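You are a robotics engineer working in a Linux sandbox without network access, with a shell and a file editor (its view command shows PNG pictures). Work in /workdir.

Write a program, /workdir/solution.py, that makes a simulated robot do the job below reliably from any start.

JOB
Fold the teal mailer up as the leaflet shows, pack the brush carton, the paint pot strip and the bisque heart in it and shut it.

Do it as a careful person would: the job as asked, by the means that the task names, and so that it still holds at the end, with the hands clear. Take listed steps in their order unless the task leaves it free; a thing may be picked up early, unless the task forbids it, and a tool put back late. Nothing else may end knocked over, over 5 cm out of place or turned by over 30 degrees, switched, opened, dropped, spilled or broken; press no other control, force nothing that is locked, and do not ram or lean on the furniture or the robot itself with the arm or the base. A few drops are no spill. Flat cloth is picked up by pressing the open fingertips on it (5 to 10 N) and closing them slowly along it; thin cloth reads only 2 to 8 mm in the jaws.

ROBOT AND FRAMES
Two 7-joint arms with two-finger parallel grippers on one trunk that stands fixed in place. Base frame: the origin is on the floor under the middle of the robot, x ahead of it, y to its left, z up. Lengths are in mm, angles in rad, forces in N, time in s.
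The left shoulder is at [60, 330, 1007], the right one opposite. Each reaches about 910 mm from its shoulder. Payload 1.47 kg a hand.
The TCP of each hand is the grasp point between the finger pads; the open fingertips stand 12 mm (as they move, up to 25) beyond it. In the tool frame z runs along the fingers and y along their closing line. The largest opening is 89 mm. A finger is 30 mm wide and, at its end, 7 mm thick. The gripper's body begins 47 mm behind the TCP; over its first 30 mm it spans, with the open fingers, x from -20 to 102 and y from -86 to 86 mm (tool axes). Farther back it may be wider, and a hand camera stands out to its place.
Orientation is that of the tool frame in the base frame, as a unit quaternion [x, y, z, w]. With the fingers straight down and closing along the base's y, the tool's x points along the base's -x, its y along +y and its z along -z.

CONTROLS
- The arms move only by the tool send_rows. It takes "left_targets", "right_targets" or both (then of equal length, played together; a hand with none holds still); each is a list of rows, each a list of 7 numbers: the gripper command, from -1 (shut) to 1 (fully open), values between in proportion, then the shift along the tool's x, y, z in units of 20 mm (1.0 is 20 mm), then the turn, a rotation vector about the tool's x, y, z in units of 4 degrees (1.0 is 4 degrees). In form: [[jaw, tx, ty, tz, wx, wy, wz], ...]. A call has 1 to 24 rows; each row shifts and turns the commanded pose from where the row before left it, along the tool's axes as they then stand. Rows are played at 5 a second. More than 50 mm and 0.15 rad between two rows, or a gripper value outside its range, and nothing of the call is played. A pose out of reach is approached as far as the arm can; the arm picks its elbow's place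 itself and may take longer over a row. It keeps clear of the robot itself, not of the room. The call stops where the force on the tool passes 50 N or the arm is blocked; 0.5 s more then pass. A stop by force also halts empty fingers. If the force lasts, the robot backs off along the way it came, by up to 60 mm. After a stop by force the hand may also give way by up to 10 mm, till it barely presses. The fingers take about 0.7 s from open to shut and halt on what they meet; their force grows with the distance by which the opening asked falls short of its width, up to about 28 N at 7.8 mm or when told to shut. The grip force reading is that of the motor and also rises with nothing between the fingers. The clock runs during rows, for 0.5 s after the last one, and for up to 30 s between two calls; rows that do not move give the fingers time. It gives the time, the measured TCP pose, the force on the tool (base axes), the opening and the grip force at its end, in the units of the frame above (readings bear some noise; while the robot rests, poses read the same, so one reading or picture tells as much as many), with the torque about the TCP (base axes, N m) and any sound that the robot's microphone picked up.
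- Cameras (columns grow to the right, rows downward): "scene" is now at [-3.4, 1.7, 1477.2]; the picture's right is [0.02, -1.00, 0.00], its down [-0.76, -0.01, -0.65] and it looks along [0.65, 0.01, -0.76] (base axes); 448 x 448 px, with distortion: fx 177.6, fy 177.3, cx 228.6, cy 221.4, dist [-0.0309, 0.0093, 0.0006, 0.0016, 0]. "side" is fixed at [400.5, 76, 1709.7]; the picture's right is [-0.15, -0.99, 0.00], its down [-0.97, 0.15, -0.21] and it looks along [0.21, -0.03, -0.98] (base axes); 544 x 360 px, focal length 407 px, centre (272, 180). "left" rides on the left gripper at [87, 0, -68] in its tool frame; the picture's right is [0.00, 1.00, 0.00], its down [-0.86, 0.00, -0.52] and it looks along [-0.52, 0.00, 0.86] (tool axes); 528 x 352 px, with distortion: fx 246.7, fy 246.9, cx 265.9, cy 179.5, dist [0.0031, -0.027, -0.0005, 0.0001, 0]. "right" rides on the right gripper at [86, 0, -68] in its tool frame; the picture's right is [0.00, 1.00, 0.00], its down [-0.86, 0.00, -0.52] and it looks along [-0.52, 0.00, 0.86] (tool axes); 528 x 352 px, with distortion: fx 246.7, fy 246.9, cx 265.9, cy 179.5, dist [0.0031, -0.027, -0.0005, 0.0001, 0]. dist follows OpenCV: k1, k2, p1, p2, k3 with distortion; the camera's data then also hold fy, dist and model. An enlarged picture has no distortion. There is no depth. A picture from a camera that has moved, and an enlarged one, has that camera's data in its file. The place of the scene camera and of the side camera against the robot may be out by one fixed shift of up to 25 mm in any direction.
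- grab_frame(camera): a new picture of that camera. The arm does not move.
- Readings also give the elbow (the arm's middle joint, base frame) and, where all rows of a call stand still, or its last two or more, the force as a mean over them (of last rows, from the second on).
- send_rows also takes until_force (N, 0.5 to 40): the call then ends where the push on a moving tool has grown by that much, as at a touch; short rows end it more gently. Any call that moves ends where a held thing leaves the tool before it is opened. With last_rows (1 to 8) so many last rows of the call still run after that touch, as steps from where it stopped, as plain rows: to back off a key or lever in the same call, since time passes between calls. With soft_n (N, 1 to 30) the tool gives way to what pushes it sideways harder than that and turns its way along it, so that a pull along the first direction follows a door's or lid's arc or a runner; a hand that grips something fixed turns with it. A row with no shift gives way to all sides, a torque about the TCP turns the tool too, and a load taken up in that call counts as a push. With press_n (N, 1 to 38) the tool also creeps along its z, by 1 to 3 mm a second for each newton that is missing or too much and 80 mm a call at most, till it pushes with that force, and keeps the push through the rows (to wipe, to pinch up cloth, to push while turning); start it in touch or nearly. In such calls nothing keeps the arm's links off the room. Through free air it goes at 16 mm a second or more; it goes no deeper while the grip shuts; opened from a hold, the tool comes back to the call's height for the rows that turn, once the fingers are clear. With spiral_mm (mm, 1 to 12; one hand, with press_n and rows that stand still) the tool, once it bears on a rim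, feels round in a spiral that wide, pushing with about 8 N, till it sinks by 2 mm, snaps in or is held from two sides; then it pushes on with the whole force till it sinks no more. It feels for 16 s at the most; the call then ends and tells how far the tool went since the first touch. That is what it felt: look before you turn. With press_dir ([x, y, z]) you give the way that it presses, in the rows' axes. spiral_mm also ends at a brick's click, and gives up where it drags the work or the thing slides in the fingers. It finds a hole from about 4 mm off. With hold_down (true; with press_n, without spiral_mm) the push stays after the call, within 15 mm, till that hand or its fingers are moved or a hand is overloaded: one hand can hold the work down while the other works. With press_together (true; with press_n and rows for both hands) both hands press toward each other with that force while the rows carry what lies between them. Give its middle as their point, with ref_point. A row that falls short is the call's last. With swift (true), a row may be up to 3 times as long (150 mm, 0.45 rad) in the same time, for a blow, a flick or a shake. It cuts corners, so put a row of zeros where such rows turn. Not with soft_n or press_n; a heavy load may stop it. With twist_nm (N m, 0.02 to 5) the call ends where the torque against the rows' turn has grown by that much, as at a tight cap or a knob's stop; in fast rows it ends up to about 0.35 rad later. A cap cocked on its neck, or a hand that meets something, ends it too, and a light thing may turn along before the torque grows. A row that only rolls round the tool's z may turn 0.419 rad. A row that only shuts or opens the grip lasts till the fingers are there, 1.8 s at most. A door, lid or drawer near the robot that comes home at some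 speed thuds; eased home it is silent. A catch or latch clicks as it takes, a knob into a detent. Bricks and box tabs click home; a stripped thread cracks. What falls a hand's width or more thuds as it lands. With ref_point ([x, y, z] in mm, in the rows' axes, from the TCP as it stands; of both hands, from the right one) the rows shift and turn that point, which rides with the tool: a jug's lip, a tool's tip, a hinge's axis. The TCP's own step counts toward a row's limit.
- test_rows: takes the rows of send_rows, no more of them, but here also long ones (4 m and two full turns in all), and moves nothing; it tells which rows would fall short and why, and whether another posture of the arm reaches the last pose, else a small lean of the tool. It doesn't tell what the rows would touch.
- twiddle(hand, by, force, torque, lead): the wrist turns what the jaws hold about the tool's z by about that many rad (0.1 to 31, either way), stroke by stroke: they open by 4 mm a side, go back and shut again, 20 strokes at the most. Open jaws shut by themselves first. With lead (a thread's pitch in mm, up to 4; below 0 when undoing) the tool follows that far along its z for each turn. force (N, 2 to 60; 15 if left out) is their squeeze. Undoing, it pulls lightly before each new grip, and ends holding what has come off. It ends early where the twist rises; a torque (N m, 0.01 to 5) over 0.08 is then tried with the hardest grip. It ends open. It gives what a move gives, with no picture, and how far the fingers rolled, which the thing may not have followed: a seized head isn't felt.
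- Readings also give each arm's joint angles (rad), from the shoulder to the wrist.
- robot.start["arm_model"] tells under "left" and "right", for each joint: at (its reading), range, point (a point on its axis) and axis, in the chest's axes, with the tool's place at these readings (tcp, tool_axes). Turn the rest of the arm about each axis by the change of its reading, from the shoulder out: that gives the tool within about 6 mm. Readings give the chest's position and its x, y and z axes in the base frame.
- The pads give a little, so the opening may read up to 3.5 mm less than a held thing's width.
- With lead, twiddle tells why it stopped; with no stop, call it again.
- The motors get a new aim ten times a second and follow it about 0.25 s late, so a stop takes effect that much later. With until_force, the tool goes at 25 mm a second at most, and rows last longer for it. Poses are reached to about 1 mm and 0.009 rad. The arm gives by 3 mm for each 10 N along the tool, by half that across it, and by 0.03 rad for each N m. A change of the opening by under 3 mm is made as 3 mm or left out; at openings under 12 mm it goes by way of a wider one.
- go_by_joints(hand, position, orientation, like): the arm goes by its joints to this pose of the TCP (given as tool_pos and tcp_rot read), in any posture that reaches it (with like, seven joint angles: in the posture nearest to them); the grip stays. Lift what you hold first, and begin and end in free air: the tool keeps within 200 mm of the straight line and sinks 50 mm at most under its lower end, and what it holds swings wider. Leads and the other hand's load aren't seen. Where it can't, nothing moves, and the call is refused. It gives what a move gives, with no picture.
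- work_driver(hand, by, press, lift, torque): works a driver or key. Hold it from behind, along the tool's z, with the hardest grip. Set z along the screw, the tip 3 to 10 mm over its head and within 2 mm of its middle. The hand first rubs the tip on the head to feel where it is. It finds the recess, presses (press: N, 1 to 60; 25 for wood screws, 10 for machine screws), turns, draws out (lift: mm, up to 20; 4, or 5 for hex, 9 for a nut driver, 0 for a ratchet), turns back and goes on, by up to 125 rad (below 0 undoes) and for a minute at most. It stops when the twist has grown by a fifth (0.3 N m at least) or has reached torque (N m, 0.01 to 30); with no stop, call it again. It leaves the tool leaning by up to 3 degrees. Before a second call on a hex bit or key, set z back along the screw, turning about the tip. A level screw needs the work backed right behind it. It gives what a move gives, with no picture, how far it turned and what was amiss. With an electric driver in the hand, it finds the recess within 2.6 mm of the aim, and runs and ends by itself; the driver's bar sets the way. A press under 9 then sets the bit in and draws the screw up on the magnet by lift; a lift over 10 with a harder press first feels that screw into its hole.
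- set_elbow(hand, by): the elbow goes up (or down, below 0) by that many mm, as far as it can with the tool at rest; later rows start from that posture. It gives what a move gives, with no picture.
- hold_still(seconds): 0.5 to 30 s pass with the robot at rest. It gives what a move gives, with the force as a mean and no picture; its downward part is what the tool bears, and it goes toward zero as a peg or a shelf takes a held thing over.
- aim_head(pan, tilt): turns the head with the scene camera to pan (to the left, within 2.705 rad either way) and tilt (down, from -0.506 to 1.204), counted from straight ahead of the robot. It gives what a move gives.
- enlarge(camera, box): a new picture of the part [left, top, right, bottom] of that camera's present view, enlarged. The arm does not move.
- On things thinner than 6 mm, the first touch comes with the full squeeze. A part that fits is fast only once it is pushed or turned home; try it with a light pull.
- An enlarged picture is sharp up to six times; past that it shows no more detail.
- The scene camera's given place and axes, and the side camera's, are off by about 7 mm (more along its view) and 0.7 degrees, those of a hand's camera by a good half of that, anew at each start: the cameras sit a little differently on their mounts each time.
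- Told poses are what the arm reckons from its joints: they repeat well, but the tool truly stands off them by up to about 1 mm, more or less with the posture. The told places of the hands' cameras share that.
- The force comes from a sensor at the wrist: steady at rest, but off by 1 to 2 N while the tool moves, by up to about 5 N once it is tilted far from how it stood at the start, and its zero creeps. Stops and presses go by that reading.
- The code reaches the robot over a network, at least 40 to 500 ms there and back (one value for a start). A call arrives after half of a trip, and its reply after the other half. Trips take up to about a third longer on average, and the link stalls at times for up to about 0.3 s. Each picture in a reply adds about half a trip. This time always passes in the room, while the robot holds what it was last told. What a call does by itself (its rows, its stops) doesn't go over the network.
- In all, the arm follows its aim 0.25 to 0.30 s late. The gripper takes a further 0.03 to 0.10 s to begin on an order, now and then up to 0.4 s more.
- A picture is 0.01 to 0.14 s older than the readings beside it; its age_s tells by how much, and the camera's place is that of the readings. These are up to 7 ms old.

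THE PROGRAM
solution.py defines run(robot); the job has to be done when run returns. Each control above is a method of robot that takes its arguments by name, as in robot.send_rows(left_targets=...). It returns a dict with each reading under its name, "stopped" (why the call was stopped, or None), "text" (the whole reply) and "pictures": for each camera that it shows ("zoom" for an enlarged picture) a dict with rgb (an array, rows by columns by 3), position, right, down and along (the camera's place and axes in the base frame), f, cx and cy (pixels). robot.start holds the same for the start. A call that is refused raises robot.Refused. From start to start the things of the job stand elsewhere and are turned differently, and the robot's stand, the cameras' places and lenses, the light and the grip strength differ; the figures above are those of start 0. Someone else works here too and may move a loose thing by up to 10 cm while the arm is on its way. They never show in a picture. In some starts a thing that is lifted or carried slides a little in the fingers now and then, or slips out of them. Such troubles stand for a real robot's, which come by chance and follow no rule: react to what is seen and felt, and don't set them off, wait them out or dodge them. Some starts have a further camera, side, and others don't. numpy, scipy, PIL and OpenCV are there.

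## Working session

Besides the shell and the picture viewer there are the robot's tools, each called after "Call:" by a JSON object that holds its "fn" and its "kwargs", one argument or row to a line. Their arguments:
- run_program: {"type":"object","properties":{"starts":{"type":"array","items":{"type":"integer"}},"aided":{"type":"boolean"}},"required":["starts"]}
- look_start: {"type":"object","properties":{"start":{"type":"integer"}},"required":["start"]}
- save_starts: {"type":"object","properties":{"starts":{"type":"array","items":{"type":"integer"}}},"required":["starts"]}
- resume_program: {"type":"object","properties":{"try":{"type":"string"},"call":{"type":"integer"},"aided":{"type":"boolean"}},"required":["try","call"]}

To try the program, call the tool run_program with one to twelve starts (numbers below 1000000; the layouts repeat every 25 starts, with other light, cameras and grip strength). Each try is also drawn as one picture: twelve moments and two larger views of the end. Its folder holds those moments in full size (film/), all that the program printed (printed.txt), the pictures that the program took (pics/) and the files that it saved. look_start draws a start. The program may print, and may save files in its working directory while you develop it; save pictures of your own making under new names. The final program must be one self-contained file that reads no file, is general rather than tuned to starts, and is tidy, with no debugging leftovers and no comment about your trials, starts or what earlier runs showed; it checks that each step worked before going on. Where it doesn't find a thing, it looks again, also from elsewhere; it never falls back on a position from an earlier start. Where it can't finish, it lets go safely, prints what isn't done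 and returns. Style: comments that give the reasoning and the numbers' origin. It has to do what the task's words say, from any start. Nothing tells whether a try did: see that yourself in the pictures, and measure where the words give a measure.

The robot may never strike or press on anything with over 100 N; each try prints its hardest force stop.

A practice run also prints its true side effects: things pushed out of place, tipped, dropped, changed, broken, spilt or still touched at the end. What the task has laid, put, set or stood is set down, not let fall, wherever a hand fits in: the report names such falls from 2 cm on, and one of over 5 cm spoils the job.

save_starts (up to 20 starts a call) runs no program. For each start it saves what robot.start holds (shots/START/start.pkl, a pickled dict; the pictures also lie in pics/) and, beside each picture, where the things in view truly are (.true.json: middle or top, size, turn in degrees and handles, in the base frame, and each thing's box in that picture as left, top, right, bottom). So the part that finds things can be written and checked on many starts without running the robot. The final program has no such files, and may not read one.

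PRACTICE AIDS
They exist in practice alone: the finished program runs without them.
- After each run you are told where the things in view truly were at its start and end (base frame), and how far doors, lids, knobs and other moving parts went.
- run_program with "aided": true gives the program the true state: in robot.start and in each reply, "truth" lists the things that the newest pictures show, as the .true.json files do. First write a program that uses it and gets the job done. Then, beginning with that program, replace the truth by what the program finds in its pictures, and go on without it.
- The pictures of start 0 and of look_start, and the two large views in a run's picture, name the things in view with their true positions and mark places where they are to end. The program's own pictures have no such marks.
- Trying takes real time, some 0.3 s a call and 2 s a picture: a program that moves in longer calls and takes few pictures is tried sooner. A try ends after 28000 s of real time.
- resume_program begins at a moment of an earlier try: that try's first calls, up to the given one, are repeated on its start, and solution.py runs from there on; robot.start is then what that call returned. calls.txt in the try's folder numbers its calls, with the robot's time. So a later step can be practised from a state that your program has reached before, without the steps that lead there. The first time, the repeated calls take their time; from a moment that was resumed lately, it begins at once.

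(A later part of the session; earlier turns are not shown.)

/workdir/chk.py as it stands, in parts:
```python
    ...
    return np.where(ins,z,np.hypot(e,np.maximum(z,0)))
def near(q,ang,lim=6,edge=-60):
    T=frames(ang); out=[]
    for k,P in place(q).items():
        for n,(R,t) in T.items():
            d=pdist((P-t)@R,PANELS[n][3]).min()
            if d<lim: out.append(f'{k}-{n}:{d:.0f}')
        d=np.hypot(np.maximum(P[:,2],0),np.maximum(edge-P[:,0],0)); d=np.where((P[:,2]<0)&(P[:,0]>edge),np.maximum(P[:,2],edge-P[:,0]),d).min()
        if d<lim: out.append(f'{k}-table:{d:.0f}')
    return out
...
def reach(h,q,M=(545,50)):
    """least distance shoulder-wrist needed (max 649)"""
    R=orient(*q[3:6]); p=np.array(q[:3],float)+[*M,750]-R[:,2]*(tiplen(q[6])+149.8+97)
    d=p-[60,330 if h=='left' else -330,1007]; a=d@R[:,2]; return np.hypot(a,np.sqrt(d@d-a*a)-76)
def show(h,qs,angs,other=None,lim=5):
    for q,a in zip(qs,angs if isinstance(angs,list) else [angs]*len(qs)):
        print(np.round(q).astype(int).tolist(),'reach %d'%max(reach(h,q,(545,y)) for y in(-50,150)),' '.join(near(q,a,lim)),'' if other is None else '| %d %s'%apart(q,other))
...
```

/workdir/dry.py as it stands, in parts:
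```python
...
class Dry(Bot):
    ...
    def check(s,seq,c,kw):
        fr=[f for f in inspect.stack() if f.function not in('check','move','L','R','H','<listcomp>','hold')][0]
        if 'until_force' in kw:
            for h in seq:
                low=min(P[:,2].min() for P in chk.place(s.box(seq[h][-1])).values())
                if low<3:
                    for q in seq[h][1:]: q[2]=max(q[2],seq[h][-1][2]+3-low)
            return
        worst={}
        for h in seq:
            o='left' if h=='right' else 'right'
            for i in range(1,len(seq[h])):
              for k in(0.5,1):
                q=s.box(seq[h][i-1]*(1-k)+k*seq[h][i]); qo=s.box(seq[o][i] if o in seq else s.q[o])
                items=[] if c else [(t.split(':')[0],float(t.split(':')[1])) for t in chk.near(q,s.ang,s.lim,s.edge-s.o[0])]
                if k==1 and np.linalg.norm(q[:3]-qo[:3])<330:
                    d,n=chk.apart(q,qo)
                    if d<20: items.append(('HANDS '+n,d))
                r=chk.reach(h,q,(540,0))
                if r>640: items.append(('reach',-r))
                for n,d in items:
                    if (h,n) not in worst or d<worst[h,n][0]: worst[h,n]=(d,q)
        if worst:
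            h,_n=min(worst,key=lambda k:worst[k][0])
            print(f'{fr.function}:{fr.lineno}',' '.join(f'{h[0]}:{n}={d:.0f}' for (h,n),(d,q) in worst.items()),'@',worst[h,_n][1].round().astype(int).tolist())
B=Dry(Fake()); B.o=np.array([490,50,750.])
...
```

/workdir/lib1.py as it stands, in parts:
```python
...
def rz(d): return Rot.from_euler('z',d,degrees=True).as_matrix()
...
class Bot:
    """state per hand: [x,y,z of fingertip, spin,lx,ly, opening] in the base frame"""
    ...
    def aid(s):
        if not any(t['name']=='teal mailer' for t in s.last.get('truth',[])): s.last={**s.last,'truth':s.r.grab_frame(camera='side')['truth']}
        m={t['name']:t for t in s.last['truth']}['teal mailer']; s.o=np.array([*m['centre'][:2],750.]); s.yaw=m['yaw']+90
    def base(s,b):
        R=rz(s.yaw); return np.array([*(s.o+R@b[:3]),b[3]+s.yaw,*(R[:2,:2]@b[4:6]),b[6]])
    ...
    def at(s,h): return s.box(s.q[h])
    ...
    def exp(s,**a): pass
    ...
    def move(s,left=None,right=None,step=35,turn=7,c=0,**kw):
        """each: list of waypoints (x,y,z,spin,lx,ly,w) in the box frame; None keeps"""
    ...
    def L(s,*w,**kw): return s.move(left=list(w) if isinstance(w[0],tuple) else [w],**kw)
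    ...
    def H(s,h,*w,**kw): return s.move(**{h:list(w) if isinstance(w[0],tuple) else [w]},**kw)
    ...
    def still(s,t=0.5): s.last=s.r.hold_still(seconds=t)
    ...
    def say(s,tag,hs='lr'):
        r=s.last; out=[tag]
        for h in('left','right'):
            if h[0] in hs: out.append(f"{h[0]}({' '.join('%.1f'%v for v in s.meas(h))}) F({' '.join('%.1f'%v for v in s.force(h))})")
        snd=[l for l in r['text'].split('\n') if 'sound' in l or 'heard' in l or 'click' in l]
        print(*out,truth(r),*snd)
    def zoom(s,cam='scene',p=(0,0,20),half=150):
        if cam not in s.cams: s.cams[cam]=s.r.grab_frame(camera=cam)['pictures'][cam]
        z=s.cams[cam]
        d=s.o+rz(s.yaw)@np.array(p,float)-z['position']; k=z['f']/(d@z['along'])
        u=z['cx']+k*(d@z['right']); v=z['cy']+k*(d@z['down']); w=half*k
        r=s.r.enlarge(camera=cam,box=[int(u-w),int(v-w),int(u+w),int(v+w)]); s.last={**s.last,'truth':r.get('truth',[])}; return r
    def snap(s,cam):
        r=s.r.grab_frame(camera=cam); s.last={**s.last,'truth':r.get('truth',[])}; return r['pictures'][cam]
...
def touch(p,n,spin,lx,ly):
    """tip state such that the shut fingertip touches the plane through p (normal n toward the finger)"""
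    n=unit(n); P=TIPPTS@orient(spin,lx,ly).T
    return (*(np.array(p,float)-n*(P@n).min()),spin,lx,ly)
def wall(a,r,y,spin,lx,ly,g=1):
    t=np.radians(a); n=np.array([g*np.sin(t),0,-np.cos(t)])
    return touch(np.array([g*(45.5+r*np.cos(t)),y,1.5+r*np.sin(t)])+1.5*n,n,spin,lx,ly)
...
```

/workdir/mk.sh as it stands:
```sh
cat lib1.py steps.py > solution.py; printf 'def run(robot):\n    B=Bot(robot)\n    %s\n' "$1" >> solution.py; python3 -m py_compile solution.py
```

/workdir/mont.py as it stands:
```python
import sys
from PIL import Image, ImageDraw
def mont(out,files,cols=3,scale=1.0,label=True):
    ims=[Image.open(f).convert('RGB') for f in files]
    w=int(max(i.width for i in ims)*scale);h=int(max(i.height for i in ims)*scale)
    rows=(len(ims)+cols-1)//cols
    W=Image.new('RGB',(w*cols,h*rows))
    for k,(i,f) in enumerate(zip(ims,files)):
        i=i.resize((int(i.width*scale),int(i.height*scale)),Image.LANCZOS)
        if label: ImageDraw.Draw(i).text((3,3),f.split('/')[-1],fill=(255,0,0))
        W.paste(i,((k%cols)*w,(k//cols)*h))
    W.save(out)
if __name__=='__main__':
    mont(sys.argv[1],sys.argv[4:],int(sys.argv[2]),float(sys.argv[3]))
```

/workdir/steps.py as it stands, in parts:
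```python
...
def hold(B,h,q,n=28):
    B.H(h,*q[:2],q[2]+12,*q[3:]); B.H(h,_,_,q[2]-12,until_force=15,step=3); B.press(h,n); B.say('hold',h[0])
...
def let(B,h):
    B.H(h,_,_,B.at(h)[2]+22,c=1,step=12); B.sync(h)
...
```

View /workdir/runs/024_start12/film.png

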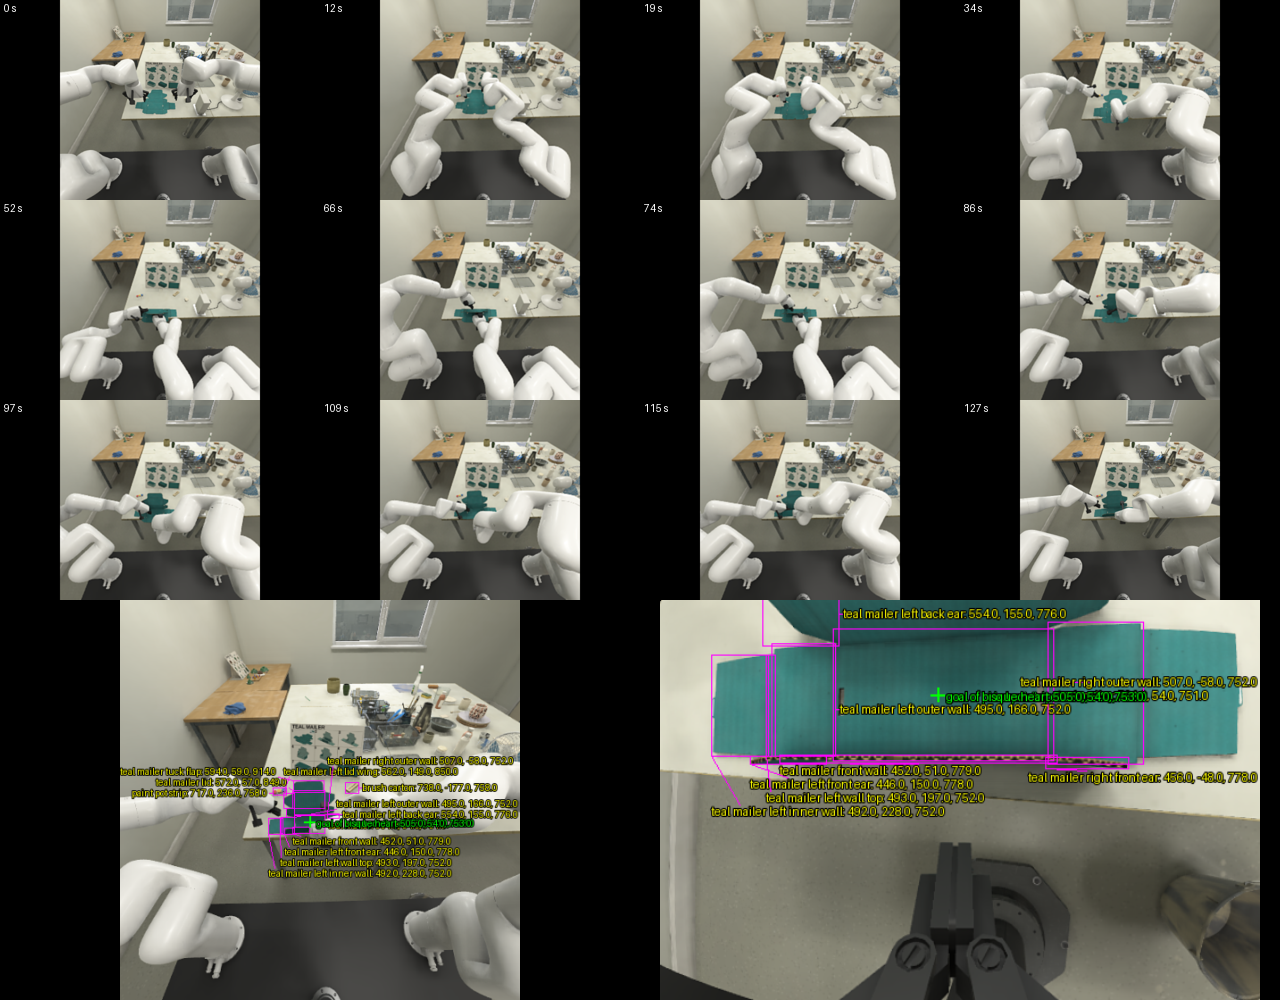

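```bash
cd /workdir; tail -3 runs/024_start12/calls.txt | cut -c1-200
cat >> steps.py <<'E'
HS={1:'left',-1:'right'}
def sp(s,a): return a if s>0 else 360-a
def ears(B,s,goal=162):
    h,o=HS[s],HS[-s]; w=(sp(s,270),0,68*s)
    B.move(**{h:[(-40,170*s,110,sp(s,270),0,40*s,0),(-85,112*s,60,*w)],o:[(0,-60*s,130,180,-15,-30*s,0),(0,-30*s,40)]},turn=8); hold(B,o,(0,-30*s,12))
    for g in(-1,1):
        def P(e,r):
            t=np.radians(e); n=np.array([g*np.cos(t),s*np.sin(t),0])
            return touch(np.array([g*(46.5-r*np.sin(t)),s*(80+r*np.cos(t)),21])+1.5*n,n,*w)
        B.H(h,(88*g,145*s,21),(88*g,102*s,21))
        B.H(h,(55*g,102*s),P(45,22),step=8,c=1); B.snap(h); B.say('e45')
        B.H(h,P(70,26),P(90,28),P(120,32),P(145,36),P(goal,38),step=8,c=1); B.snap(h); B.say('e')
        B.H(h,P(120,32),(5*g,100*s),c=1,step=15); B.exp(**{h[0]+'fb'[g>0]+'e':92}); B.H(h,0,145*s); B.snap(h); B.say('free',h[0])
    B.H(h,-30,180*s,100,_,_,45*s); let(B,o); B.H(o,-10,-50*s,110); B.aid()
def shift(B,s,x,y,yaw):
    h=HS[s]
    B.H(h,-48,38*s,95,sp(s,450),0,0,34,turn=8); B.H(h,-46,_,18); B.H(h,*[_]*6,0,step=8,c=1); B.say('grip',h[0])
    q=B.at(h); q[0]=-45.5; B.o=np.array([x,y,750.]); B.yaw=yaw
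    B.H(h,*q,step=10,turn=3,c=1); B.H(h,*[_]*6,30,c=1); B.H(h,_,_,95); B.say('moved',h[0]); B.zoom('scene',(0,0,40),200); B.aid()
E
python3 dry.py 'B.move(left=(0,130,100,180,-5,35,0),right=(-100,-40,90,0,-30,-10,0),c=1);B.exp(B=80,F=83,lw=13,lbe=-21,rbe=-21,LID=-5);ears(B,1);shift(B,-1,480,50,25)'
cat > t2.py <<'E'
exec(open('lib1.py').read()); import chk
ang=dict(B=84,F=86,lw=13,LID=-3)
s=1;w=(270,0,68)
for g in(-1,1):
    def P(e,r):
        t=np.radians(e); n=np.array([g*np.cos(t),s*np.sin(t),0])
        return touch(np.array([g*(46.5-r*np.sin(t)),s*(80+r*np.cos(t)),21])+1.5*n,n,*w)
    for e,r in((45,22),(70,26),(90,28),(120,32),(145,36),(162,38)):
        chk.show('left',[(*P(e,r),0)],{**ang,'l'+'fb'[g>0]+'e':e,**({'lfe':92} if g>0 else {})},other=(0,-30,12,180,-15,-30,0),lim=8)
E
python3 t2.py
```

```text
68 126.5 s send_rows
69 126.5 s grab_frame
70 126.6 s enlarge
ears:68 l:pad-lo=4 l:pad-lt=4 l:pad-li=4 @ [-4, 111, 21, 270, 0, 68, 0]
ears:65 l:pad-li=4 @ [15, 145, 21, 270, 0, 68, 0]
ears:68 l:pad-lo=4 l:pad-lt=4 l:pad-li=4 @ [4, 111, 21, 270, 0, 68, 0]
[-38, 103, 21, 270, 0, 68, 0] reach 424 pad-lfe:-1 pad-lo:4 pad-table:7 back-lfe:1 | 120 pad-back
[-25, 98, 21, 270, 0, 68, 0] reach 433 pad-lfe:-0 pad-lo:4 pad-table:7 back-lfe:7 | 113 pad-back
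[-18, 87, 21, 270, 0, 68, 0] reach 436 pad-lfe:0 pad-lo:4 pad-table:7 | 103 pad-back
[-14, 73, 21, 270, 0, 68, 0] reach 435 pad-floor:4 pad-lfe:1 pad-lo:6 pad-table:7 back-lfe:6 | 89 pad-back
[-17, 57, 21, 270, 0, 68, 0] reach 428 pad-floor:4 pad-lfe:1 pad-table:7 back-lfe:1 | 73 pad-back
[-21, 48, 21, 270, 0, 68, 0] reach 421 pad-floor:4 pad-lfe:6 pad-table:7 back-lfe:1 | 64 pad-back
[38, 103, 21, 270, 0, 68, 0] reach 493 pad-lbe:-1 pad-lo:4 pad-table:7 back-lbe:0 | 122 pad-back
[25, 98, 21, 270, 0, 68, 0] reach 479 pad-lbe:-1 pad-lo:4 pad-table:7 back-lbe:8 | 115 pad-back
[18, 87, 21, 270, 0, 68, 0] reach 470 pad-lbe:-0 pad-lo:4 pad-table:7 | 104 pad-back
[14, 73, 21, 270, 0, 68, 0] reach 461 pad-floor:4 pad-lbe:1 pad-lo:6 pad-table:7 back-lfe:6 back-lbe:6 | 89 pad-back
[17, 57, 21, 270, 0, 68, 0] reach 460 pad-floor:4 pad-lbe:2 pad-table:7 back-lbe:2 | 74 pad-back
[21, 48, 21, 270, 0, 68, 0] reach 461 pad-floor:4 pad-lbe:7 pad-table:7 back-lbe:2 | 66 pad-back
```

```bash
cd /workdir; bash mk.sh "B.aid(); print(B.q); ears(B,1); shift(B,-1,480,60,25)"
```

```text
(no output)
```

Call:
{"fn": "resume_program", "kwargs": {
  "try": "runs/024_start12",
  "call": 70,
  "aided": true
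}}

```text
start 12: the program ran to its end; ended at 181 s after 33 calls; force stops 0; side effects: none; picture: runs/025_start12/film.png
truly, at the start (base frame, mm): teal mailer middle [577.0, 56.0, 751.0], turned -93.0 degrees; brush carton middle [738.0, -177.0, 758.0], turned 134.0 degrees; teal mailer inside top [581.0, 56.0, 753.0], turned -93.0 degrees; paint pot strip middle [717.0, 236.0, 758.0], turned -71.0 degrees; bisque heart middle [645.0, -281.0, 758.0], turned 4.0 degrees; teal mailer left front ear middle [511.0, 159.0, 751.0], turned to -0.0 degrees (shut 90.0, open 0.0); teal mailer front wall middle [504.0, 60.0, 751.0], turned to 0.0 degrees (shut 90.0, open 0.0); teal mailer right front ear middle [499.0, -39.0, 751.0], turned to -0.0 degrees (shut 90.0, open 0.0); teal mailer right inner wall middle [568.0, -119.0, 751.0], turned to -0.0 degrees (shut 90.0, open 0.0); teal mailer left outer wall middle [584.0, 168.0, 751.0], turned to -0.0 degrees (shut 90.0, open 0.0); teal mailer left wall top middle [585.0, 200.0, 751.0], turned to -0.0 degrees (shut 90.0, open 0.0); teal mailer right wall top middle [569.0, -88.0, 751.0], turned to -0.0 degrees (shut 90.0, open 0.0); teal mailer left inner wall middle [587.0, 231.0, 751.0], turned to -0.0 degrees (shut 90.0, open 0.0); teal mailer right outer wall middle [571.0, -56.0, 751.0], turned to -0.0 degrees (shut 90.0, open 0.0); drying fan plug middle [515.0, -422.0, 865.0], turned 0.0 degrees; teal mailer left back ear middle [655.0, 151.0, 751.0], turned to 0.0 degrees (shut 90.0, open 0.0)
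truly, at the end (base frame, mm): teal mailer middle [480.0, 60.0, 751.0], turned -65.0 degrees; brush carton middle [738.0, -177.0, 758.0], turned 134.0 degrees; teal mailer inside top [484.0, 62.0, 753.0], turned -65.0 degrees; paint pot strip middle [717.0, 236.0, 758.0], turned -71.0 degrees; bisque heart middle [645.0, -281.0, 758.0], turned 4.0 degrees; teal mailer left lid wing middle [506.0, 173.0, 849.0], turned to 13.1 degrees (shut 90.0, open 0.0); teal mailer front wall middle [436.0, 40.0, 779.0], turned to 83.4 degrees (shut 90.0, open 0.0); teal mailer right front ear middle [476.0, -51.0, 778.0], turned to -4.3 degrees (shut 90.0, open 0.0); teal mailer lid middle [549.0, 92.0, 848.0], turned to -6.2 degrees (shut 90.0, open 0.0); teal mailer left back ear middle [476.0, 150.0, 782.0], turned to 78.9 degrees (shut 90.0, open 0.0); teal mailer left inner wall middle [407.0, 219.0, 752.0], turned to -0.0 degrees (shut 90.0, open 0.0); teal mailer right lid wing middle [588.0, 8.0, 847.0], turned to 0.1 degrees (shut 90.0, open 0.0); teal mailer left wall top middle [420.0, 191.0, 752.0], turned to 0.9 degrees (shut 90.0, open 0.0); teal mailer back wall middle [528.0, 82.0, 779.0], turned to 75.1 degrees (shut 90.0, open 0.0); teal mailer right outer wall middle [527.0, -42.0, 752.0], turned to 0.3 degrees (shut 90.0, open 0.0); teal mailer left outer wall middle [433.0, 162.0, 752.0], turned to 0.0 degrees (shut 90.0, open 0.0)
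truly, parts that move: teal mailer left front ear turns from 90 (shut) to 0 (open) degrees: -0 at the start, -16.2 to 156.7 on the way, 79.8 at the end; teal mailer front wall turns from 90 (shut) to 0 (open) degrees: 0 at the start, -2.5 to 142.2 on the way, 83.4 at the end; teal mailer right front ear turns from 90 (shut) to 0 (open) degrees: -0 at the start, -16.2 to 1.6 on the way, -4.3 at the end; teal mailer right inner wall turns from 90 (shut) to 0 (open) degrees: -0 at the start, -0 to -0 on the way, -0 at the end; teal mailer left outer wall turns from 90 (shut) to 0 (open) degrees: -0 at the start, -0.1 to 0.3 on the way, 0 at the end; teal mailer left wall top turns from 90 (shut) to 0 (open) degrees: -0 at the start, -0 to 1 on the way, 0.9 at the end; teal mailer right wall top turns from 90 (shut) to 0 (open) degrees: -0 at the start, -0.1 to -0 on the way, -0.1 at the end; teal mailer left inner wall turns from 90 (shut) to 0 (open) degrees: -0 at the start, -0 to -0 on the way, -0 at the end
{'left': array([493.8649662 , 184.95773378, 850.44840186, 181.92370693,
        -6.40416382,  34.81081228,   0.        ]), 'right': array([399.78103799,  11.55984942, 840.08677412,   1.66753491,
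       -29.78213799, -10.99440716,   0.        ])}
hold r(0.9 -28.1 7.4) F(-5.4 -5.8 22.4) M[502, 55, 751] 3 t0 F=83 B=78 LID=-7 lfe=-4 rfe=-4 rbe=-21
e45 l(-38.4 102.9 22.1) F(-1.7 1.2 -0.7) r(2.4 -27.0 7.3) F(-4.5 -5.5 26.7) M[504, 56, 751] 2 t0 F=88 B=78 lfe=33 rfe=-4 lbe=-21 rbe=-21
e l(-21.4 48.0 22.5) F(1.1 1.0 0.1) r(2.8 -26.8 7.3) F(-3.9 -5.1 26.2) M[504, 56, 751] 2 t0 F=74 B=78 lfe=157 rfe=-4 lbe=-21 rbe=-21
free l(1.0 144.9 21.9) F(0.4 0.1 -0.1) M[505, 56, 751] 2 t0 F=72 B=78 lfe=80 rfe=-4 lbe=-21 rbe=-21
e45 l(41.9 105.5 21.9) F(7.0 1.8 0.6) r(1.6 -25.7 7.2) F(-7.0 -4.6 29.1) M[502, 57, 751] 4 t0 F=72 B=97 lfe=80 rfe=-4 lbe=26 rbe=-21 lw=13
e l(19.2 47.8 21.5) F(-0.5 0.2 0.4) r(2.3 -29.1 7.2) F(-5.8 -7.8 27.0) M[500, 52, 751] 6 t0 F=72 B=75 lfe=80 rfe=-4 lbe=153 rbe=-21 lt=1 lw=13
free l(0.8 145.4 21.5) F(0.5 -0.0 0.1) M[500, 52, 751] 6 t0 F=72 B=74 lfe=80 rfe=-4 lbe=79 rbe=-21 lt=1
SHORT right 15.5 [-0.195, 0.618, 0.709, 2.288, -0.503, -0.065, -2.358] [265.1, -336.0, 1223.0] []
grip r(-46.0 -36.9 18.7) F(0.3 -0.0 3.0) M[498, 52, 752] 6 t0 F=90 B=75 LID=-6 lfe=80 rfe=-4 rbe=-21 lt=1 lw=13
moved r(-45.1 -36.8 95.7) F(0.7 0.6 0.3) M[480, 60, 751] 25 t0 F=83 B=75 LID=-6 rfe=-4 lbe=79 lt=1 lw=13
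```

```bash
cd /workdir
cat >> steps.py <<'E'
def side(B,s,X=-8):
    h,o=HS[s],HS[-s]
    B.move(**{h:[(X-10,250*s,70,180,0,62*s,0),(X,232*s,-22)],o:[(-20,-45*s,110,180,-15,-33*s,0),(5,-35*s,50)]},turn=8); hold(B,o,(5,-35*s,12))
    def P(a,r,l):
        t=np.radians(a); n=np.array([0,s*np.sin(t),-np.cos(t)])
        return touch(np.array([X,s*(83.2+r*np.cos(t)),1.5+r*np.sin(t)])+1.5*n,n,180,0,l*s)
    B.H(h,X,184*s,-22)
    B.H(h,P(0,100,62),P(20,100,62),P(40,98,62),step=8,c=1); B.snap(h); B.say('o40')
    B.H(h,P(60,96,60),P(75,95,58),P(88,94,55),step=8,c=1); B.snap(h); B.say('o88')
    def J(I,O,w=None):
        d=np.subtract(O,I); c=np.add(O,I)/2
        return (X,c[0]*s,c[1],180,0,s*np.degrees(np.arctan2(-d[1],d[0])),np.hypot(*d) if w is None else w)
    B.H(h,*J((88,92),(117,51)),step=6,c=1)
    for I,O in(((66,91),(93,50)),((53,78),(85.5,46)),((45,60),(85,42)),((47,43),(85,36)),((57,28),(85,28))):
        B.H(h,*J(I,O),step=5,turn=4,c=1); B.snap(h); B.say(f'I{I} w{B.last[h+"_grip_width"]} g{B.last[h+"_gripper_force"]}',h[0]); B.zoom('scene',(0,70*s,40),100)
    B.H(h,_,80*s,22,_,_,_,18,step=5,c=1); B.H(h,*[_]*6,0,step=5,c=1); B.snap(h); B.say(f'shut w{B.last[h+"_grip_width"]}'); print(B.last['text'][-300:])
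    B.exp(**{h[0]+k:90 for k in'oti'}); B.H(h,*[_]*6,30,c=1); B.H(h,_,_,100); let(B,o); B.H(o,-10,-50*s,110); B.snap(h); B.say('free'); B.aid()
E
python3 dry.py 'B.o=np.array([480,60,750.]);B.yaw=25;B.edge=-1000;B.edge=0;Bot.edge=0;B.edge=430;B.move(left=(-30,180,100,270,0,45,0),right=(-45,-38,95,-90,0,0,30),c=1);B.exp(B=76,F=83,lw=13,lbe=80,lfe=80,rbe=-21,LID=-5);side(B,1)'
```

```text
side:77 l:pad-table=-28 l:back-table=-31 l:link-table=-37 l:body-table=-31 @ [-8, 232, -22, 180, 0, 62, 0]
side:81 l:pad-table=-28 l:back-table=-31 l:link-table=-37 l:body-table=-31 l:back-li=-1 l:pad-li=5 @ [-8, 220, -22, 180, 0, 62, 0]
```

```bash
cd /workdir; python3 - <<'E'
s=open('chk.py').read()
s=s.replace("def near(q,ang,lim=6,edge=-60):","def near(q,ang,lim=6,edge=-60,yaw=0):")
s=s.replace("        d=np.hypot(np.maximum(P[:,2],0),np.maximum(edge-P[:,0],0))","        P=P@rz(yaw).T\n        d=np.hypot(np.maximum(P[:,2],0),np.maximum(edge-P[:,0],0))")
open('chk.py','w').write(s)
s=open('dry.py').read()
s=s.replace("s.edge-s.o[0])]","s.edge-s.o[0],s.yaw)]").replace("r=chk.reach(h,q,(540,0))","r=chk.reach(h,s.base(q)-[0,0,750,0,0,0,0],(50,0))")
open('dry.py','w').write(s)
s=open('steps.py').read()
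s=s.replace("(X,232*s,-22)]","(X,240*s,-33)]").replace("B.H(h,X,184*s,-22)","B.H(h,X,184*s,-33)")
open('steps.py','w').write(s)
E
python3 dry.py 'B.o=np.array([480,60,750.]);B.yaw=25;B.move(left=(-30,180,100,270,0,45,0),right=(-45,-38,95,-90,0,0,30),c=1);B.exp(B=76,F=83,lw=13,lbe=80,lfe=80,rbe=-21,LID=-5);side(B,1)'; tail -2 runs/025_start12/calls.txt
```

```text
102 180.7 s grab_frame
103 180.9 s enlarge
```

```bash
cd /workdir; bash mk.sh "B.aid(); side(B,1)"
```

```text
(no output)
```

Call:
{"fn": "resume_program", "kwargs": {
  "try": "runs/025_start12",
  "call": 103,
  "aided": true
}}

```text
start 12: the program ran to its end; ended at 224 s after 35 calls; force stops 0; side effects: none; picture: runs/026_start12/film.png
truly, at the start (base frame, mm): teal mailer middle [577.0, 56.0, 751.0], turned -93.0 degrees; brush carton middle [738.0, -177.0, 758.0], turned 134.0 degrees; teal mailer inside top [581.0, 56.0, 753.0], turned -93.0 degrees; paint pot strip middle [717.0, 236.0, 758.0], turned -71.0 degrees; bisque heart middle [645.0, -281.0, 758.0], turned 4.0 degrees; teal mailer left front ear middle [511.0, 159.0, 751.0], turned to -0.0 degrees (shut 90.0, open 0.0); teal mailer front wall middle [504.0, 60.0, 751.0], turned to 0.0 degrees (shut 90.0, open 0.0); teal mailer right front ear middle [499.0, -39.0, 751.0], turned to -0.0 degrees (shut 90.0, open 0.0); teal mailer right inner wall middle [568.0, -119.0, 751.0], turned to -0.0 degrees (shut 90.0, open 0.0); teal mailer left outer wall middle [584.0, 168.0, 751.0], turned to -0.0 degrees (shut 90.0, open 0.0); teal mailer left wall top middle [585.0, 200.0, 751.0], turned to -0.0 degrees (shut 90.0, open 0.0); teal mailer right wall top middle [569.0, -88.0, 751.0], turned to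 -0.0 degrees (shut 90.0, open 0.0); teal mailer left inner wall middle [587.0, 231.0, 751.0], turned to -0.0 degrees (shut 90.0, open 0.0); teal mailer right outer wall middle [571.0, -56.0, 751.0], turned to -0.0 degrees (shut 90.0, open 0.0); drying fan plug middle [515.0, -422.0, 865.0], turned 0.0 degrees; teal mailer left back ear middle [655.0, 151.0, 751.0], turned to 0.0 degrees (shut 90.0, open 0.0)
truly, at the end (base frame, mm): teal mailer middle [481.0, 61.0, 751.0], turned -65.0 degrees; brush carton middle [738.0, -177.0, 758.0], turned 134.0 degrees; teal mailer inside top [484.0, 63.0, 753.0], turned -65.0 degrees; paint pot strip middle [717.0, 236.0, 758.0], turned -71.0 degrees; bisque heart middle [645.0, -281.0, 758.0], turned 4.0 degrees; teal mailer left inner wall middle [442.0, 145.0, 815.0], turned to 55.2 degrees (shut 90.0, open 0.0); teal mailer left wall top middle [431.0, 168.0, 800.0], turned to 47.0 degrees (shut 90.0, open 0.0); teal mailer left lid wing middle [509.0, 175.0, 848.0], turned to 13.1 degrees (shut 90.0, open 0.0); teal mailer left front ear middle [418.0, 124.0, 781.0], turned to 79.9 degrees (shut 90.0, open 0.0); teal mailer left back ear middle [477.0, 151.0, 783.0], turned to 78.9 degrees (shut 90.0, open 0.0); teal mailer left outer wall middle [438.0, 153.0, 774.0], turned to 51.5 degrees (shut 90.0, open 0.0); teal mailer right lid wing middle [590.0, 10.0, 847.0], turned to 0.1 degrees (shut 90.0, open 0.0); teal mailer right front ear middle [476.0, -51.0, 778.0], turned to -4.3 degrees (shut 90.0, open 0.0); teal mailer lid middle [552.0, 94.0, 847.0], turned to -6.2 degrees (shut 90.0, open 0.0); teal mailer front wall middle [435.0, 40.0, 779.0], turned to 80.5 degrees (shut 90.0, open 0.0); teal mailer right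 back ear middle [576.0, -3.0, 775.0], turned to -21.0 degrees (shut 90.0, open 0.0)
truly, parts that move: teal mailer left front ear turns from 90 (shut) to 0 (open) degrees: -0 at the start, -4.3 to 156.7 on the way, 79.9 at the end; teal mailer front wall turns from 90 (shut) to 0 (open) degrees: 0 at the start, 0 to 90.1 on the way, 80.5 at the end; teal mailer right front ear turns from 90 (shut) to 0 (open) degrees: -0 at the start, -4.3 to -0 on the way, -4.3 at the end; teal mailer right inner wall turns from 90 (shut) to 0 (open) degrees: -0 at the start, -0 to -0 on the way, -0 at the end; teal mailer left outer wall turns from 90 (shut) to 0 (open) degrees: -0 at the start, -0.1 to 92.5 on the way, 51.5 at the end; teal mailer left wall top turns from 90 (shut) to 0 (open) degrees: -0 at the start, -0 to 85.1 on the way, 47 at the end; teal mailer right wall top turns from 90 (shut) to 0 (open) degrees: -0 at the start, -0.1 to -0 on the way, -0.1 at the end; teal mailer left inner wall turns from 90 (shut) to 0 (open) degrees: -0 at the start, -0 to 90.5 on the way, 55.2 at the end
hold r(5.9 -34.5 7.1) F(-6.4 -3.9 21.8) M[481, 61, 751] 25 t0 F=83 B=75 LID=-6 rfe=-4 rbe=-21 lt=1
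o40 l(-8.4 167.4 53.3) F(1.0 0.5 -0.7) r(6.3 -34.4 7.2) F(-7.9 -4.6 27.7) M[481, 62, 751] 25 t0 F=83 B=75 lfe=80 rfe=-4 rbe=-21 lo=34 lt=7 li=6
o88 l(-8.4 92.4 95.2) F(0.9 0.7 -0.1) r(6.5 -34.2 7.2) F(-7.1 -3.8 27.2) M[481, 62, 751] 25 t0 F=81 B=75 lfe=88 rfe=-4 lbe=87 rbe=-21 lo=84 lt=6 li=5 lw=13
I(66, 91) w50.4 g0.0 l(-8.3 79.8 70.5) F(0.7 2.1 0.1) M[481, 62, 751] 25 t0 F=81 B=75 lfe=105 rfe=-4 lbe=99 rbe=-21 lo=92 lt=15 li=12 lw=13
I(53, 78) w44.8 g0.1 l(-8.4 69.1 62.3) F(-0.6 1.4 1.5) M[481, 62, 751] 25 t0 F=80 B=75 lfe=103 rfe=-4 lbe=98 rbe=-21 lo=92 lt=45 li=13 lw=13
I(45, 60) w44.8 g0.5 l(-8.3 64.6 52.0) F(0.7 0.6 1.7) M[482, 62, 751] 25 t0 F=80 B=75 lfe=96 rfe=-4 lbe=94 rbe=-21 lo=91 lt=75 li=13 lw=13
I(47, 43) w37.6 g1.9 l(-8.2 66.6 40.6) F(-0.1 3.4 5.1) M[482, 62, 751] 25 t0 F=80 B=74 lfe=92 rfe=-4 lbe=91 rbe=-21 lo=91 lt=83 li=35 lw=13
STOP stopped in row 3 (left hand): the held thing left the tool; the commanded pose is now the measured one
I(57, 28) w27.6 g2.1 l(-8.1 71.6 29.1) F(1.8 0.4 0.2) M[482, 62, 751] 25 t0 F=80 B=74 lfe=92 rfe=-4 lbe=91 rbe=-21 lo=90 lt=84 li=64 lw=13
shut w16.8 l(-7.9 78.0 25.9) F(0.3 1.4 9.8) r(7.3 -34.0 7.3) F(-5.3 -3.1 26.4) M[482, 62, 751] 25 t0 F=81 B=74 lfe=89 rfe=-4 lbe=89 rbe=-21 lo=90 lt=79 li=88 lw=13
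[-0.545, 1.016, 1.054, 2.115, -0.695, 0.304, -2.763]
right_elbow: [308.1, -427.1, 1139.0]
left joints allow a turn about the tool's z of: [1.571, -5.061]
chest position: [-0.6, -0.3, 1007.0]
chest axes: [[1.0, 0.0, 0.0007], [0.0, 1.0, 0.0001], [-0.0007, -0.0001, 1.0]]
head pan, tilt: [-0.037, 0.841]
SHORT right 16.3 [-0.559, 0.997, 1.072, 2.128, -0.688, 0.326, -2.752] [305.0, -428.8, 1145.0] []
free l(-8.1 80.0 99.3) F(0.5 -0.0 0.2) r(-9.5 -49.7 110.3) F(-0.2 -0.4 0.0) M[481, 61, 751] 25 t0 F=80 LID=-6 lfe=80 rfe=-4 lbe=79 rbe=-21 lo=52 lt=47 li=55 lw=13
```

```bash
cd /workdir; ls runs/026_start12/pics/*.png | tr '\n' ' '; cd runs/026_start12/pics; python3 /workdir/mont.py /workdir/v/m.png 3 0.8 $(ls *_left.png | tail -4) $(ls *zoom.png | tail -2)
```

```text
runs/026_start12/pics/130_zoom.png runs/026_start12/pics/139_left.png runs/026_start12/pics/142_left.png runs/026_start12/pics/145_left.png runs/026_start12/pics/146_scene.png runs/026_start12/pics/147_zoom.png runs/026_start12/pics/149_left.png runs/026_start12/pics/150_zoom.png runs/026_start12/pics/152_left.png runs/026_start12/pics/153_zoom.png runs/026_start12/pics/155_left.png runs/026_start12/pics/156_zoom.png runs/026_start12/pics/158_left.png runs/026_start12/pics/159_zoom.png runs/026_start12/pics/162_left.png runs/026_start12/pics/168_left.png 
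```

View /workdir/v/m.png

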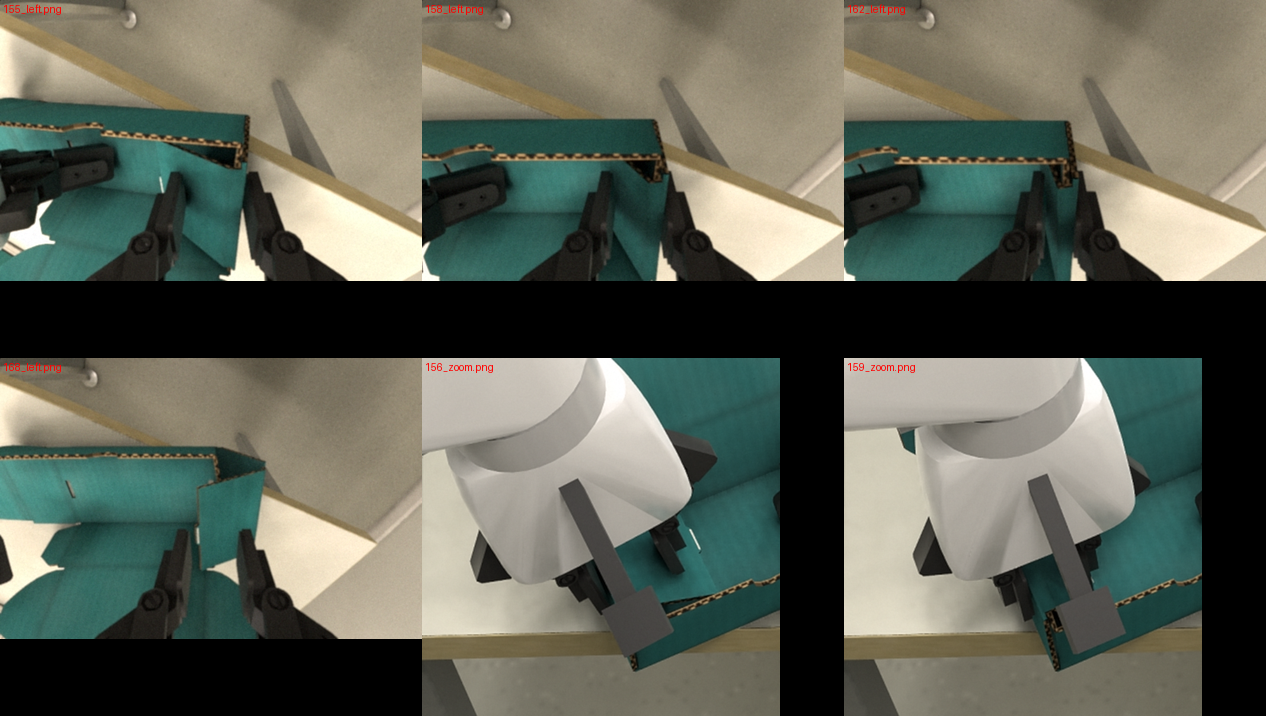

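```bash
cd /workdir; tail -18 runs/026_start12/calls.txt | tr '\n' ';'; python3 - <<'E'
from PIL import Image
im=Image.open('/workdir/runs/026_start12/pics/162_left.png').crop((200,130,400,352)).resize((800,888),Image.LANCZOS); im.save('/workdir/v/m.png')
E
```

```text
121 210.1 s enlarge;122 212.0 s send_rows;123 212.0 s grab_frame;124 212.1 s enlarge;125 213.6 s send_rows;126 213.6 s grab_frame;127 213.7 s enlarge;128 215.6 s send_rows;129 215.7 s grab_frame;130 215.8 s enlarge;131 217.0 s send_rows;132 218.8 s send_rows;133 218.9 s grab_frame;134 220.8 s send_rows;135 222.1 s send_rows;136 223.1 s send_rows;137 224.3 s send_rows;138 224.4 s grab_frame;
```

View /workdir/v/m.png

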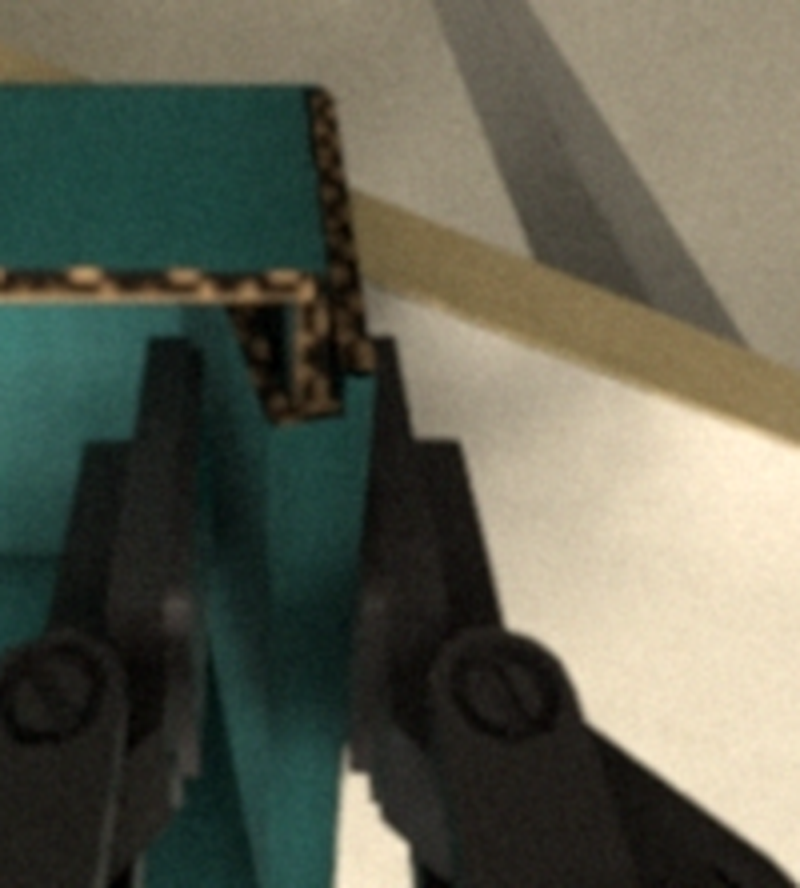

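```bash
cd /workdir; cat > body.py <<'E'
def run(robot):
    B=Bot(robot); B.o=np.array([482,62,750.]); B.yaw=25; h='left'
    def rep(t):
        B.snap(h); B.say(f'{t} w{B.last[h+"_grip_width"]} g{B.last[h+"_gripper_force"]}','l')
    rep('start')
    B.L(_,69,17,180,0,0,35,step=5); rep('low')
    for w in(30,26,22,18):
        B.L(_,85.5-w/2,_,_,_,_,w,step=4); rep(w)
    B.L(_,79,_,_,_,_,0,step=30); rep('shut'); B.still(1.5); rep('wait'); print([l for l in B.last['text'].split('\n')][:3])
    robot.enlarge(camera='left',box=[200,150,340,290])
    B.L(_,_,B.at(h)[2]+3,step=2); rep('up3')
    B.L(_,_,B.at(h)[2]+3,step=2); rep('up6')
    B.L(_,_,B.at(h)[2]-6,step=2); rep('down')
    B.L(*[_]*6,30); rep('open'); B.L(_,_,100); rep('free')
E
cat lib1.py steps.py body.py > solution.py
```

```text
(no output)
```

Call:
{"fn": "resume_program", "kwargs": {
  "try": "runs/026_start12",
  "call": 130,
  "aided": true
}}

```text
start 12: the program ran to its end; ended at 233 s after 26 calls; force stops 0; side effects: kit box is still touched; picture: runs/027_start12/film.png
truly, at the start (base frame, mm): teal mailer middle [577.0, 56.0, 751.0], turned -93.0 degrees; brush carton middle [738.0, -177.0, 758.0], turned 134.0 degrees; teal mailer inside top [581.0, 56.0, 753.0], turned -93.0 degrees; paint pot strip middle [717.0, 236.0, 758.0], turned -71.0 degrees; bisque heart middle [645.0, -281.0, 758.0], turned 4.0 degrees; teal mailer left front ear middle [511.0, 159.0, 751.0], turned to -0.0 degrees (shut 90.0, open 0.0); teal mailer front wall middle [504.0, 60.0, 751.0], turned to 0.0 degrees (shut 90.0, open 0.0); teal mailer right front ear middle [499.0, -39.0, 751.0], turned to -0.0 degrees (shut 90.0, open 0.0); teal mailer right inner wall middle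 [568.0, -119.0, 751.0], turned to -0.0 degrees (shut 90.0, open 0.0); teal mailer left outer wall middle [584.0, 168.0, 751.0], turned to -0.0 degrees (shut 90.0, open 0.0); teal mailer left wall top middle [585.0, 200.0, 751.0], turned to -0.0 degrees (shut 90.0, open 0.0); teal mailer right wall top middle [569.0, -88.0, 751.0], turned to -0.0 degrees (shut 90.0, open 0.0); teal mailer left inner wall middle [587.0, 231.0, 751.0], turned to -0.0 degrees (shut 90.0, open 0.0); teal mailer right outer wall middle [571.0, -56.0, 751.0], turned to -0.0 degrees (shut 90.0, open 0.0); drying fan plug middle [515.0, -422.0, 865.0], turned 0.0 degrees; teal mailer left back ear middle [655.0, 151.0, 751.0], turned to 0.0 degrees (shut 90.0, open 0.0)
truly, at the end (base frame, mm): teal mailer middle [482.0, 63.0, 751.0], turned -65.0 degrees; brush carton middle [738.0, -177.0, 758.0], turned 134.0 degrees; teal mailer inside top [486.0, 64.0, 753.0], turned -65.0 degrees; paint pot strip middle [717.0, 236.0, 758.0], turned -71.0 degrees; bisque heart middle [645.0, -281.0, 758.0], turned 4.0 degrees; teal mailer left wall top middle [448.0, 135.0, 810.0], turned to 71.4 degrees (shut 90.0, open 0.0); teal mailer front wall middle [437.0, 41.0, 779.0], turned to 80.6 degrees (shut 90.0, open 0.0); teal mailer right outer wall middle [530.0, -39.0, 752.0], turned to 0.7 degrees (shut 90.0, open 0.0); teal mailer right front ear middle [478.0, -49.0, 778.0], turned to -4.3 degrees (shut 90.0, open 0.0); teal mailer back wall middle [531.0, 85.0, 779.0], turned to 73.7 degrees (shut 90.0, open 0.0); teal mailer right back ear middle [578.0, -1.0, 775.0], turned to -21.0 degrees (shut 90.0, open 0.0); teal mailer left lid wing middle [511.0, 177.0, 848.0], turned to 13.1 degrees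 (shut 90.0, open 0.0); teal mailer left inner wall middle [450.0, 132.0, 783.0], turned to 107.5 degrees (shut 90.0, open 0.0); teal mailer left outer wall middle [447.0, 138.0, 780.0], turned to 89.7 degrees (shut 90.0, open 0.0); teal mailer left front ear middle [421.0, 122.0, 781.0], turned to 89.3 degrees (shut 90.0, open 0.0); teal mailer right wall top middle [543.0, -68.0, 752.0], turned to -0.1 degrees (shut 90.0, open 0.0)
truly, parts that move: teal mailer left front ear turns from 90 (shut) to 0 (open) degrees: -0 at the start, -0 to 104.6 on the way, 89.3 at the end; teal mailer front wall turns from 90 (shut) to 0 (open) degrees: 0 at the start, 0 to 83.4 on the way, 80.6 at the end; teal mailer right front ear turns from 90 (shut) to 0 (open) degrees: -0 at the start, -4.3 to -0 on the way, -4.3 at the end; teal mailer right inner wall turns from 90 (shut) to 0 (open) degrees: -0 at the start, -0 to -0 on the way, -0 at the end; teal mailer left outer wall turns from 90 (shut) to 0 (open) degrees: -0 at the start, -0 to 92.5 on the way, 89.7 at the end; teal mailer left wall top turns from 90 (shut) to 0 (open) degrees: -0 at the start, -0 to 86.3 on the way, 71.4 at the end; teal mailer right wall top turns from 90 (shut) to 0 (open) degrees: -0 at the start, -0.1 to -0 on the way, -0.1 at the end; teal mailer left inner wall turns from 90 (shut) to 0 (open) degrees: -0 at the start, -0 to 109.4 on the way, 107.5 at the end
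start w27.6 g1.7 l(-10.9 70.8 29.1) F(1.9 0.8 0.3) M[482, 62, 751] 25 t0 F=80 B=74 lfe=92 rfe=-4 lbe=91 rbe=-21 lo=90 lt=84 li=64 lw=13
low w36.4 g0.8 l(-11.1 68.5 17.3) F(0.7 -1.0 0.8) M[482, 62, 751] 25 t0 F=81 B=74 lfe=89 rfe=-4 lbe=89 rbe=-21 lo=89 lt=86 li=63
30 w30.4 g1.2 l(-11.1 70.2 17.0) F(0.6 0.1 0.2) M[482, 62, 751] 25 t0 F=81 B=74 lfe=89 rfe=-4 lbe=89 rbe=-21 lo=89 lt=86 li=67
26 w26.0 g1.7 l(-10.8 72.3 16.9) F(-1.0 0.5 0.4) M[482, 62, 751] 25 t0 F=81 B=74 lfe=89 rfe=-4 lbe=89 rbe=-21 lo=89 lt=86 li=72
22 w22.0 g3.0 l(-10.9 74.3 16.9) F(-0.5 2.4 0.2) M[482, 62, 751] 25 t0 F=81 B=74 lfe=89 rfe=-4 lbe=89 rbe=-21 lo=89 lt=86 li=77
18 w19.6 g6.5 l(-10.9 75.8 16.9) F(-0.4 -0.1 0.3) M[482, 62, 751] 25 t0 F=81 B=74 lfe=89 rfe=-4 lbe=89 rbe=-21 lo=89 lt=83 li=83
shut w9.2 g19.4 l(-10.7 80.4 17.7) F(-1.1 5.2 6.0) M[482, 62, 751] 25 t0 F=81 B=74 lfe=90 rfe=-4 lbe=90 rbe=-21 lo=90 lt=71 li=109
wait w9.2 g18.8 l(-10.6 80.4 17.6) F(-1.3 5.2 6.1) M[482, 62, 751] 25 t0 F=81 B=74 lfe=90 rfe=-4 lbe=90 rbe=-21 lo=90 lt=71 li=109
['time: 225.7', 'left_tool_pos: [438.4, 130.3, 792.6]', 'left_tcp_rot: [-0.216, 0.976, 0.002, 0.0]']
up3 w9.2 g18.3 l(-10.6 80.5 17.7) F(0.3 2.4 -1.4) M[482, 63, 751] 25 t0 F=81 B=74 lfe=89 rfe=-4 lbe=89 rbe=-21 lo=90 lt=71 li=109
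up6 w9.2 g18.1 l(-10.6 80.4 18.4) F(1.8 2.5 -7.6) M[482, 63, 752] 25 t0 F=81 B=74 lfe=89 rfe=-4 lbe=89 rbe=-21 lo=90 ro=1 lt=71 li=109
down w9.2 g19.0 l(-10.4 80.2 17.7) F(-0.5 6.3 2.4) M[482, 63, 751] 25 t0 F=81 B=74 lfe=90 rfe=-4 lbe=90 rbe=-21 lo=90 ro=1 lt=71 li=109
open w30.4 g0.1 l(-10.5 79.0 17.1) F(0.6 0.1 0.5) M[482, 63, 751] 25 t0 F=81 B=74 lfe=89 rfe=-4 lbe=89 rbe=-21 lo=90 ro=1 lt=71 li=108
free w30.4 g0.0 l(-10.7 78.6 100.1) F(0.6 -0.1 0.2) M[482, 63, 751] 25 t0 F=81 B=74 lfe=89 rfe=-4 rbe=-21 lo=90 ro=1 lt=71 li=108 lw=13
```

```bash
cd /workdir; tail -3 runs/027_start12/calls.txt; cat > body.py <<'E'
def run(robot):
    B=Bot(robot); B.o=np.array([482,63,750.]); B.yaw=25; h='left'
    def rep(t):
        x=[l for l in B.last['text'].split('\n') if not l.startswith(('left','right','time','chest','head'))]; B.snap(h); B.say(f'{t}','l'); print(x)
    print(robot.start.keys())
    B.L(0,79,75,180,0,0,0); robot.enlarge(camera='scene',box=[170,270,220,320])
    for n in (4,5,8):
        B.L(_,_,45,until_force=n,step=2); rep(f'press{n}')
    B.L(_,_,90); rep('free')
    B.L(0,0,110,270,0,-20,60); B.snap('left'); robot.enlarge(camera='left',box=[180,120,350,290])
E
cat lib1.py steps.py body.py > solution.py
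sed -i 's/    B.L(0,0,110,270,0,-20,60).*//' solution.py; tail -5 solution.py
```

```text
154 231.3 s grab_frame
155 232.7 s send_rows
156 232.8 s grab_frame
    B.L(0,79,75,180,0,0,0); robot.enlarge(camera='scene',box=[170,270,220,320])
    for n in (4,5,8):
        B.L(_,_,45,until_force=n,step=2); rep(f'press{n}')
    B.L(_,_,90); rep('free')
```

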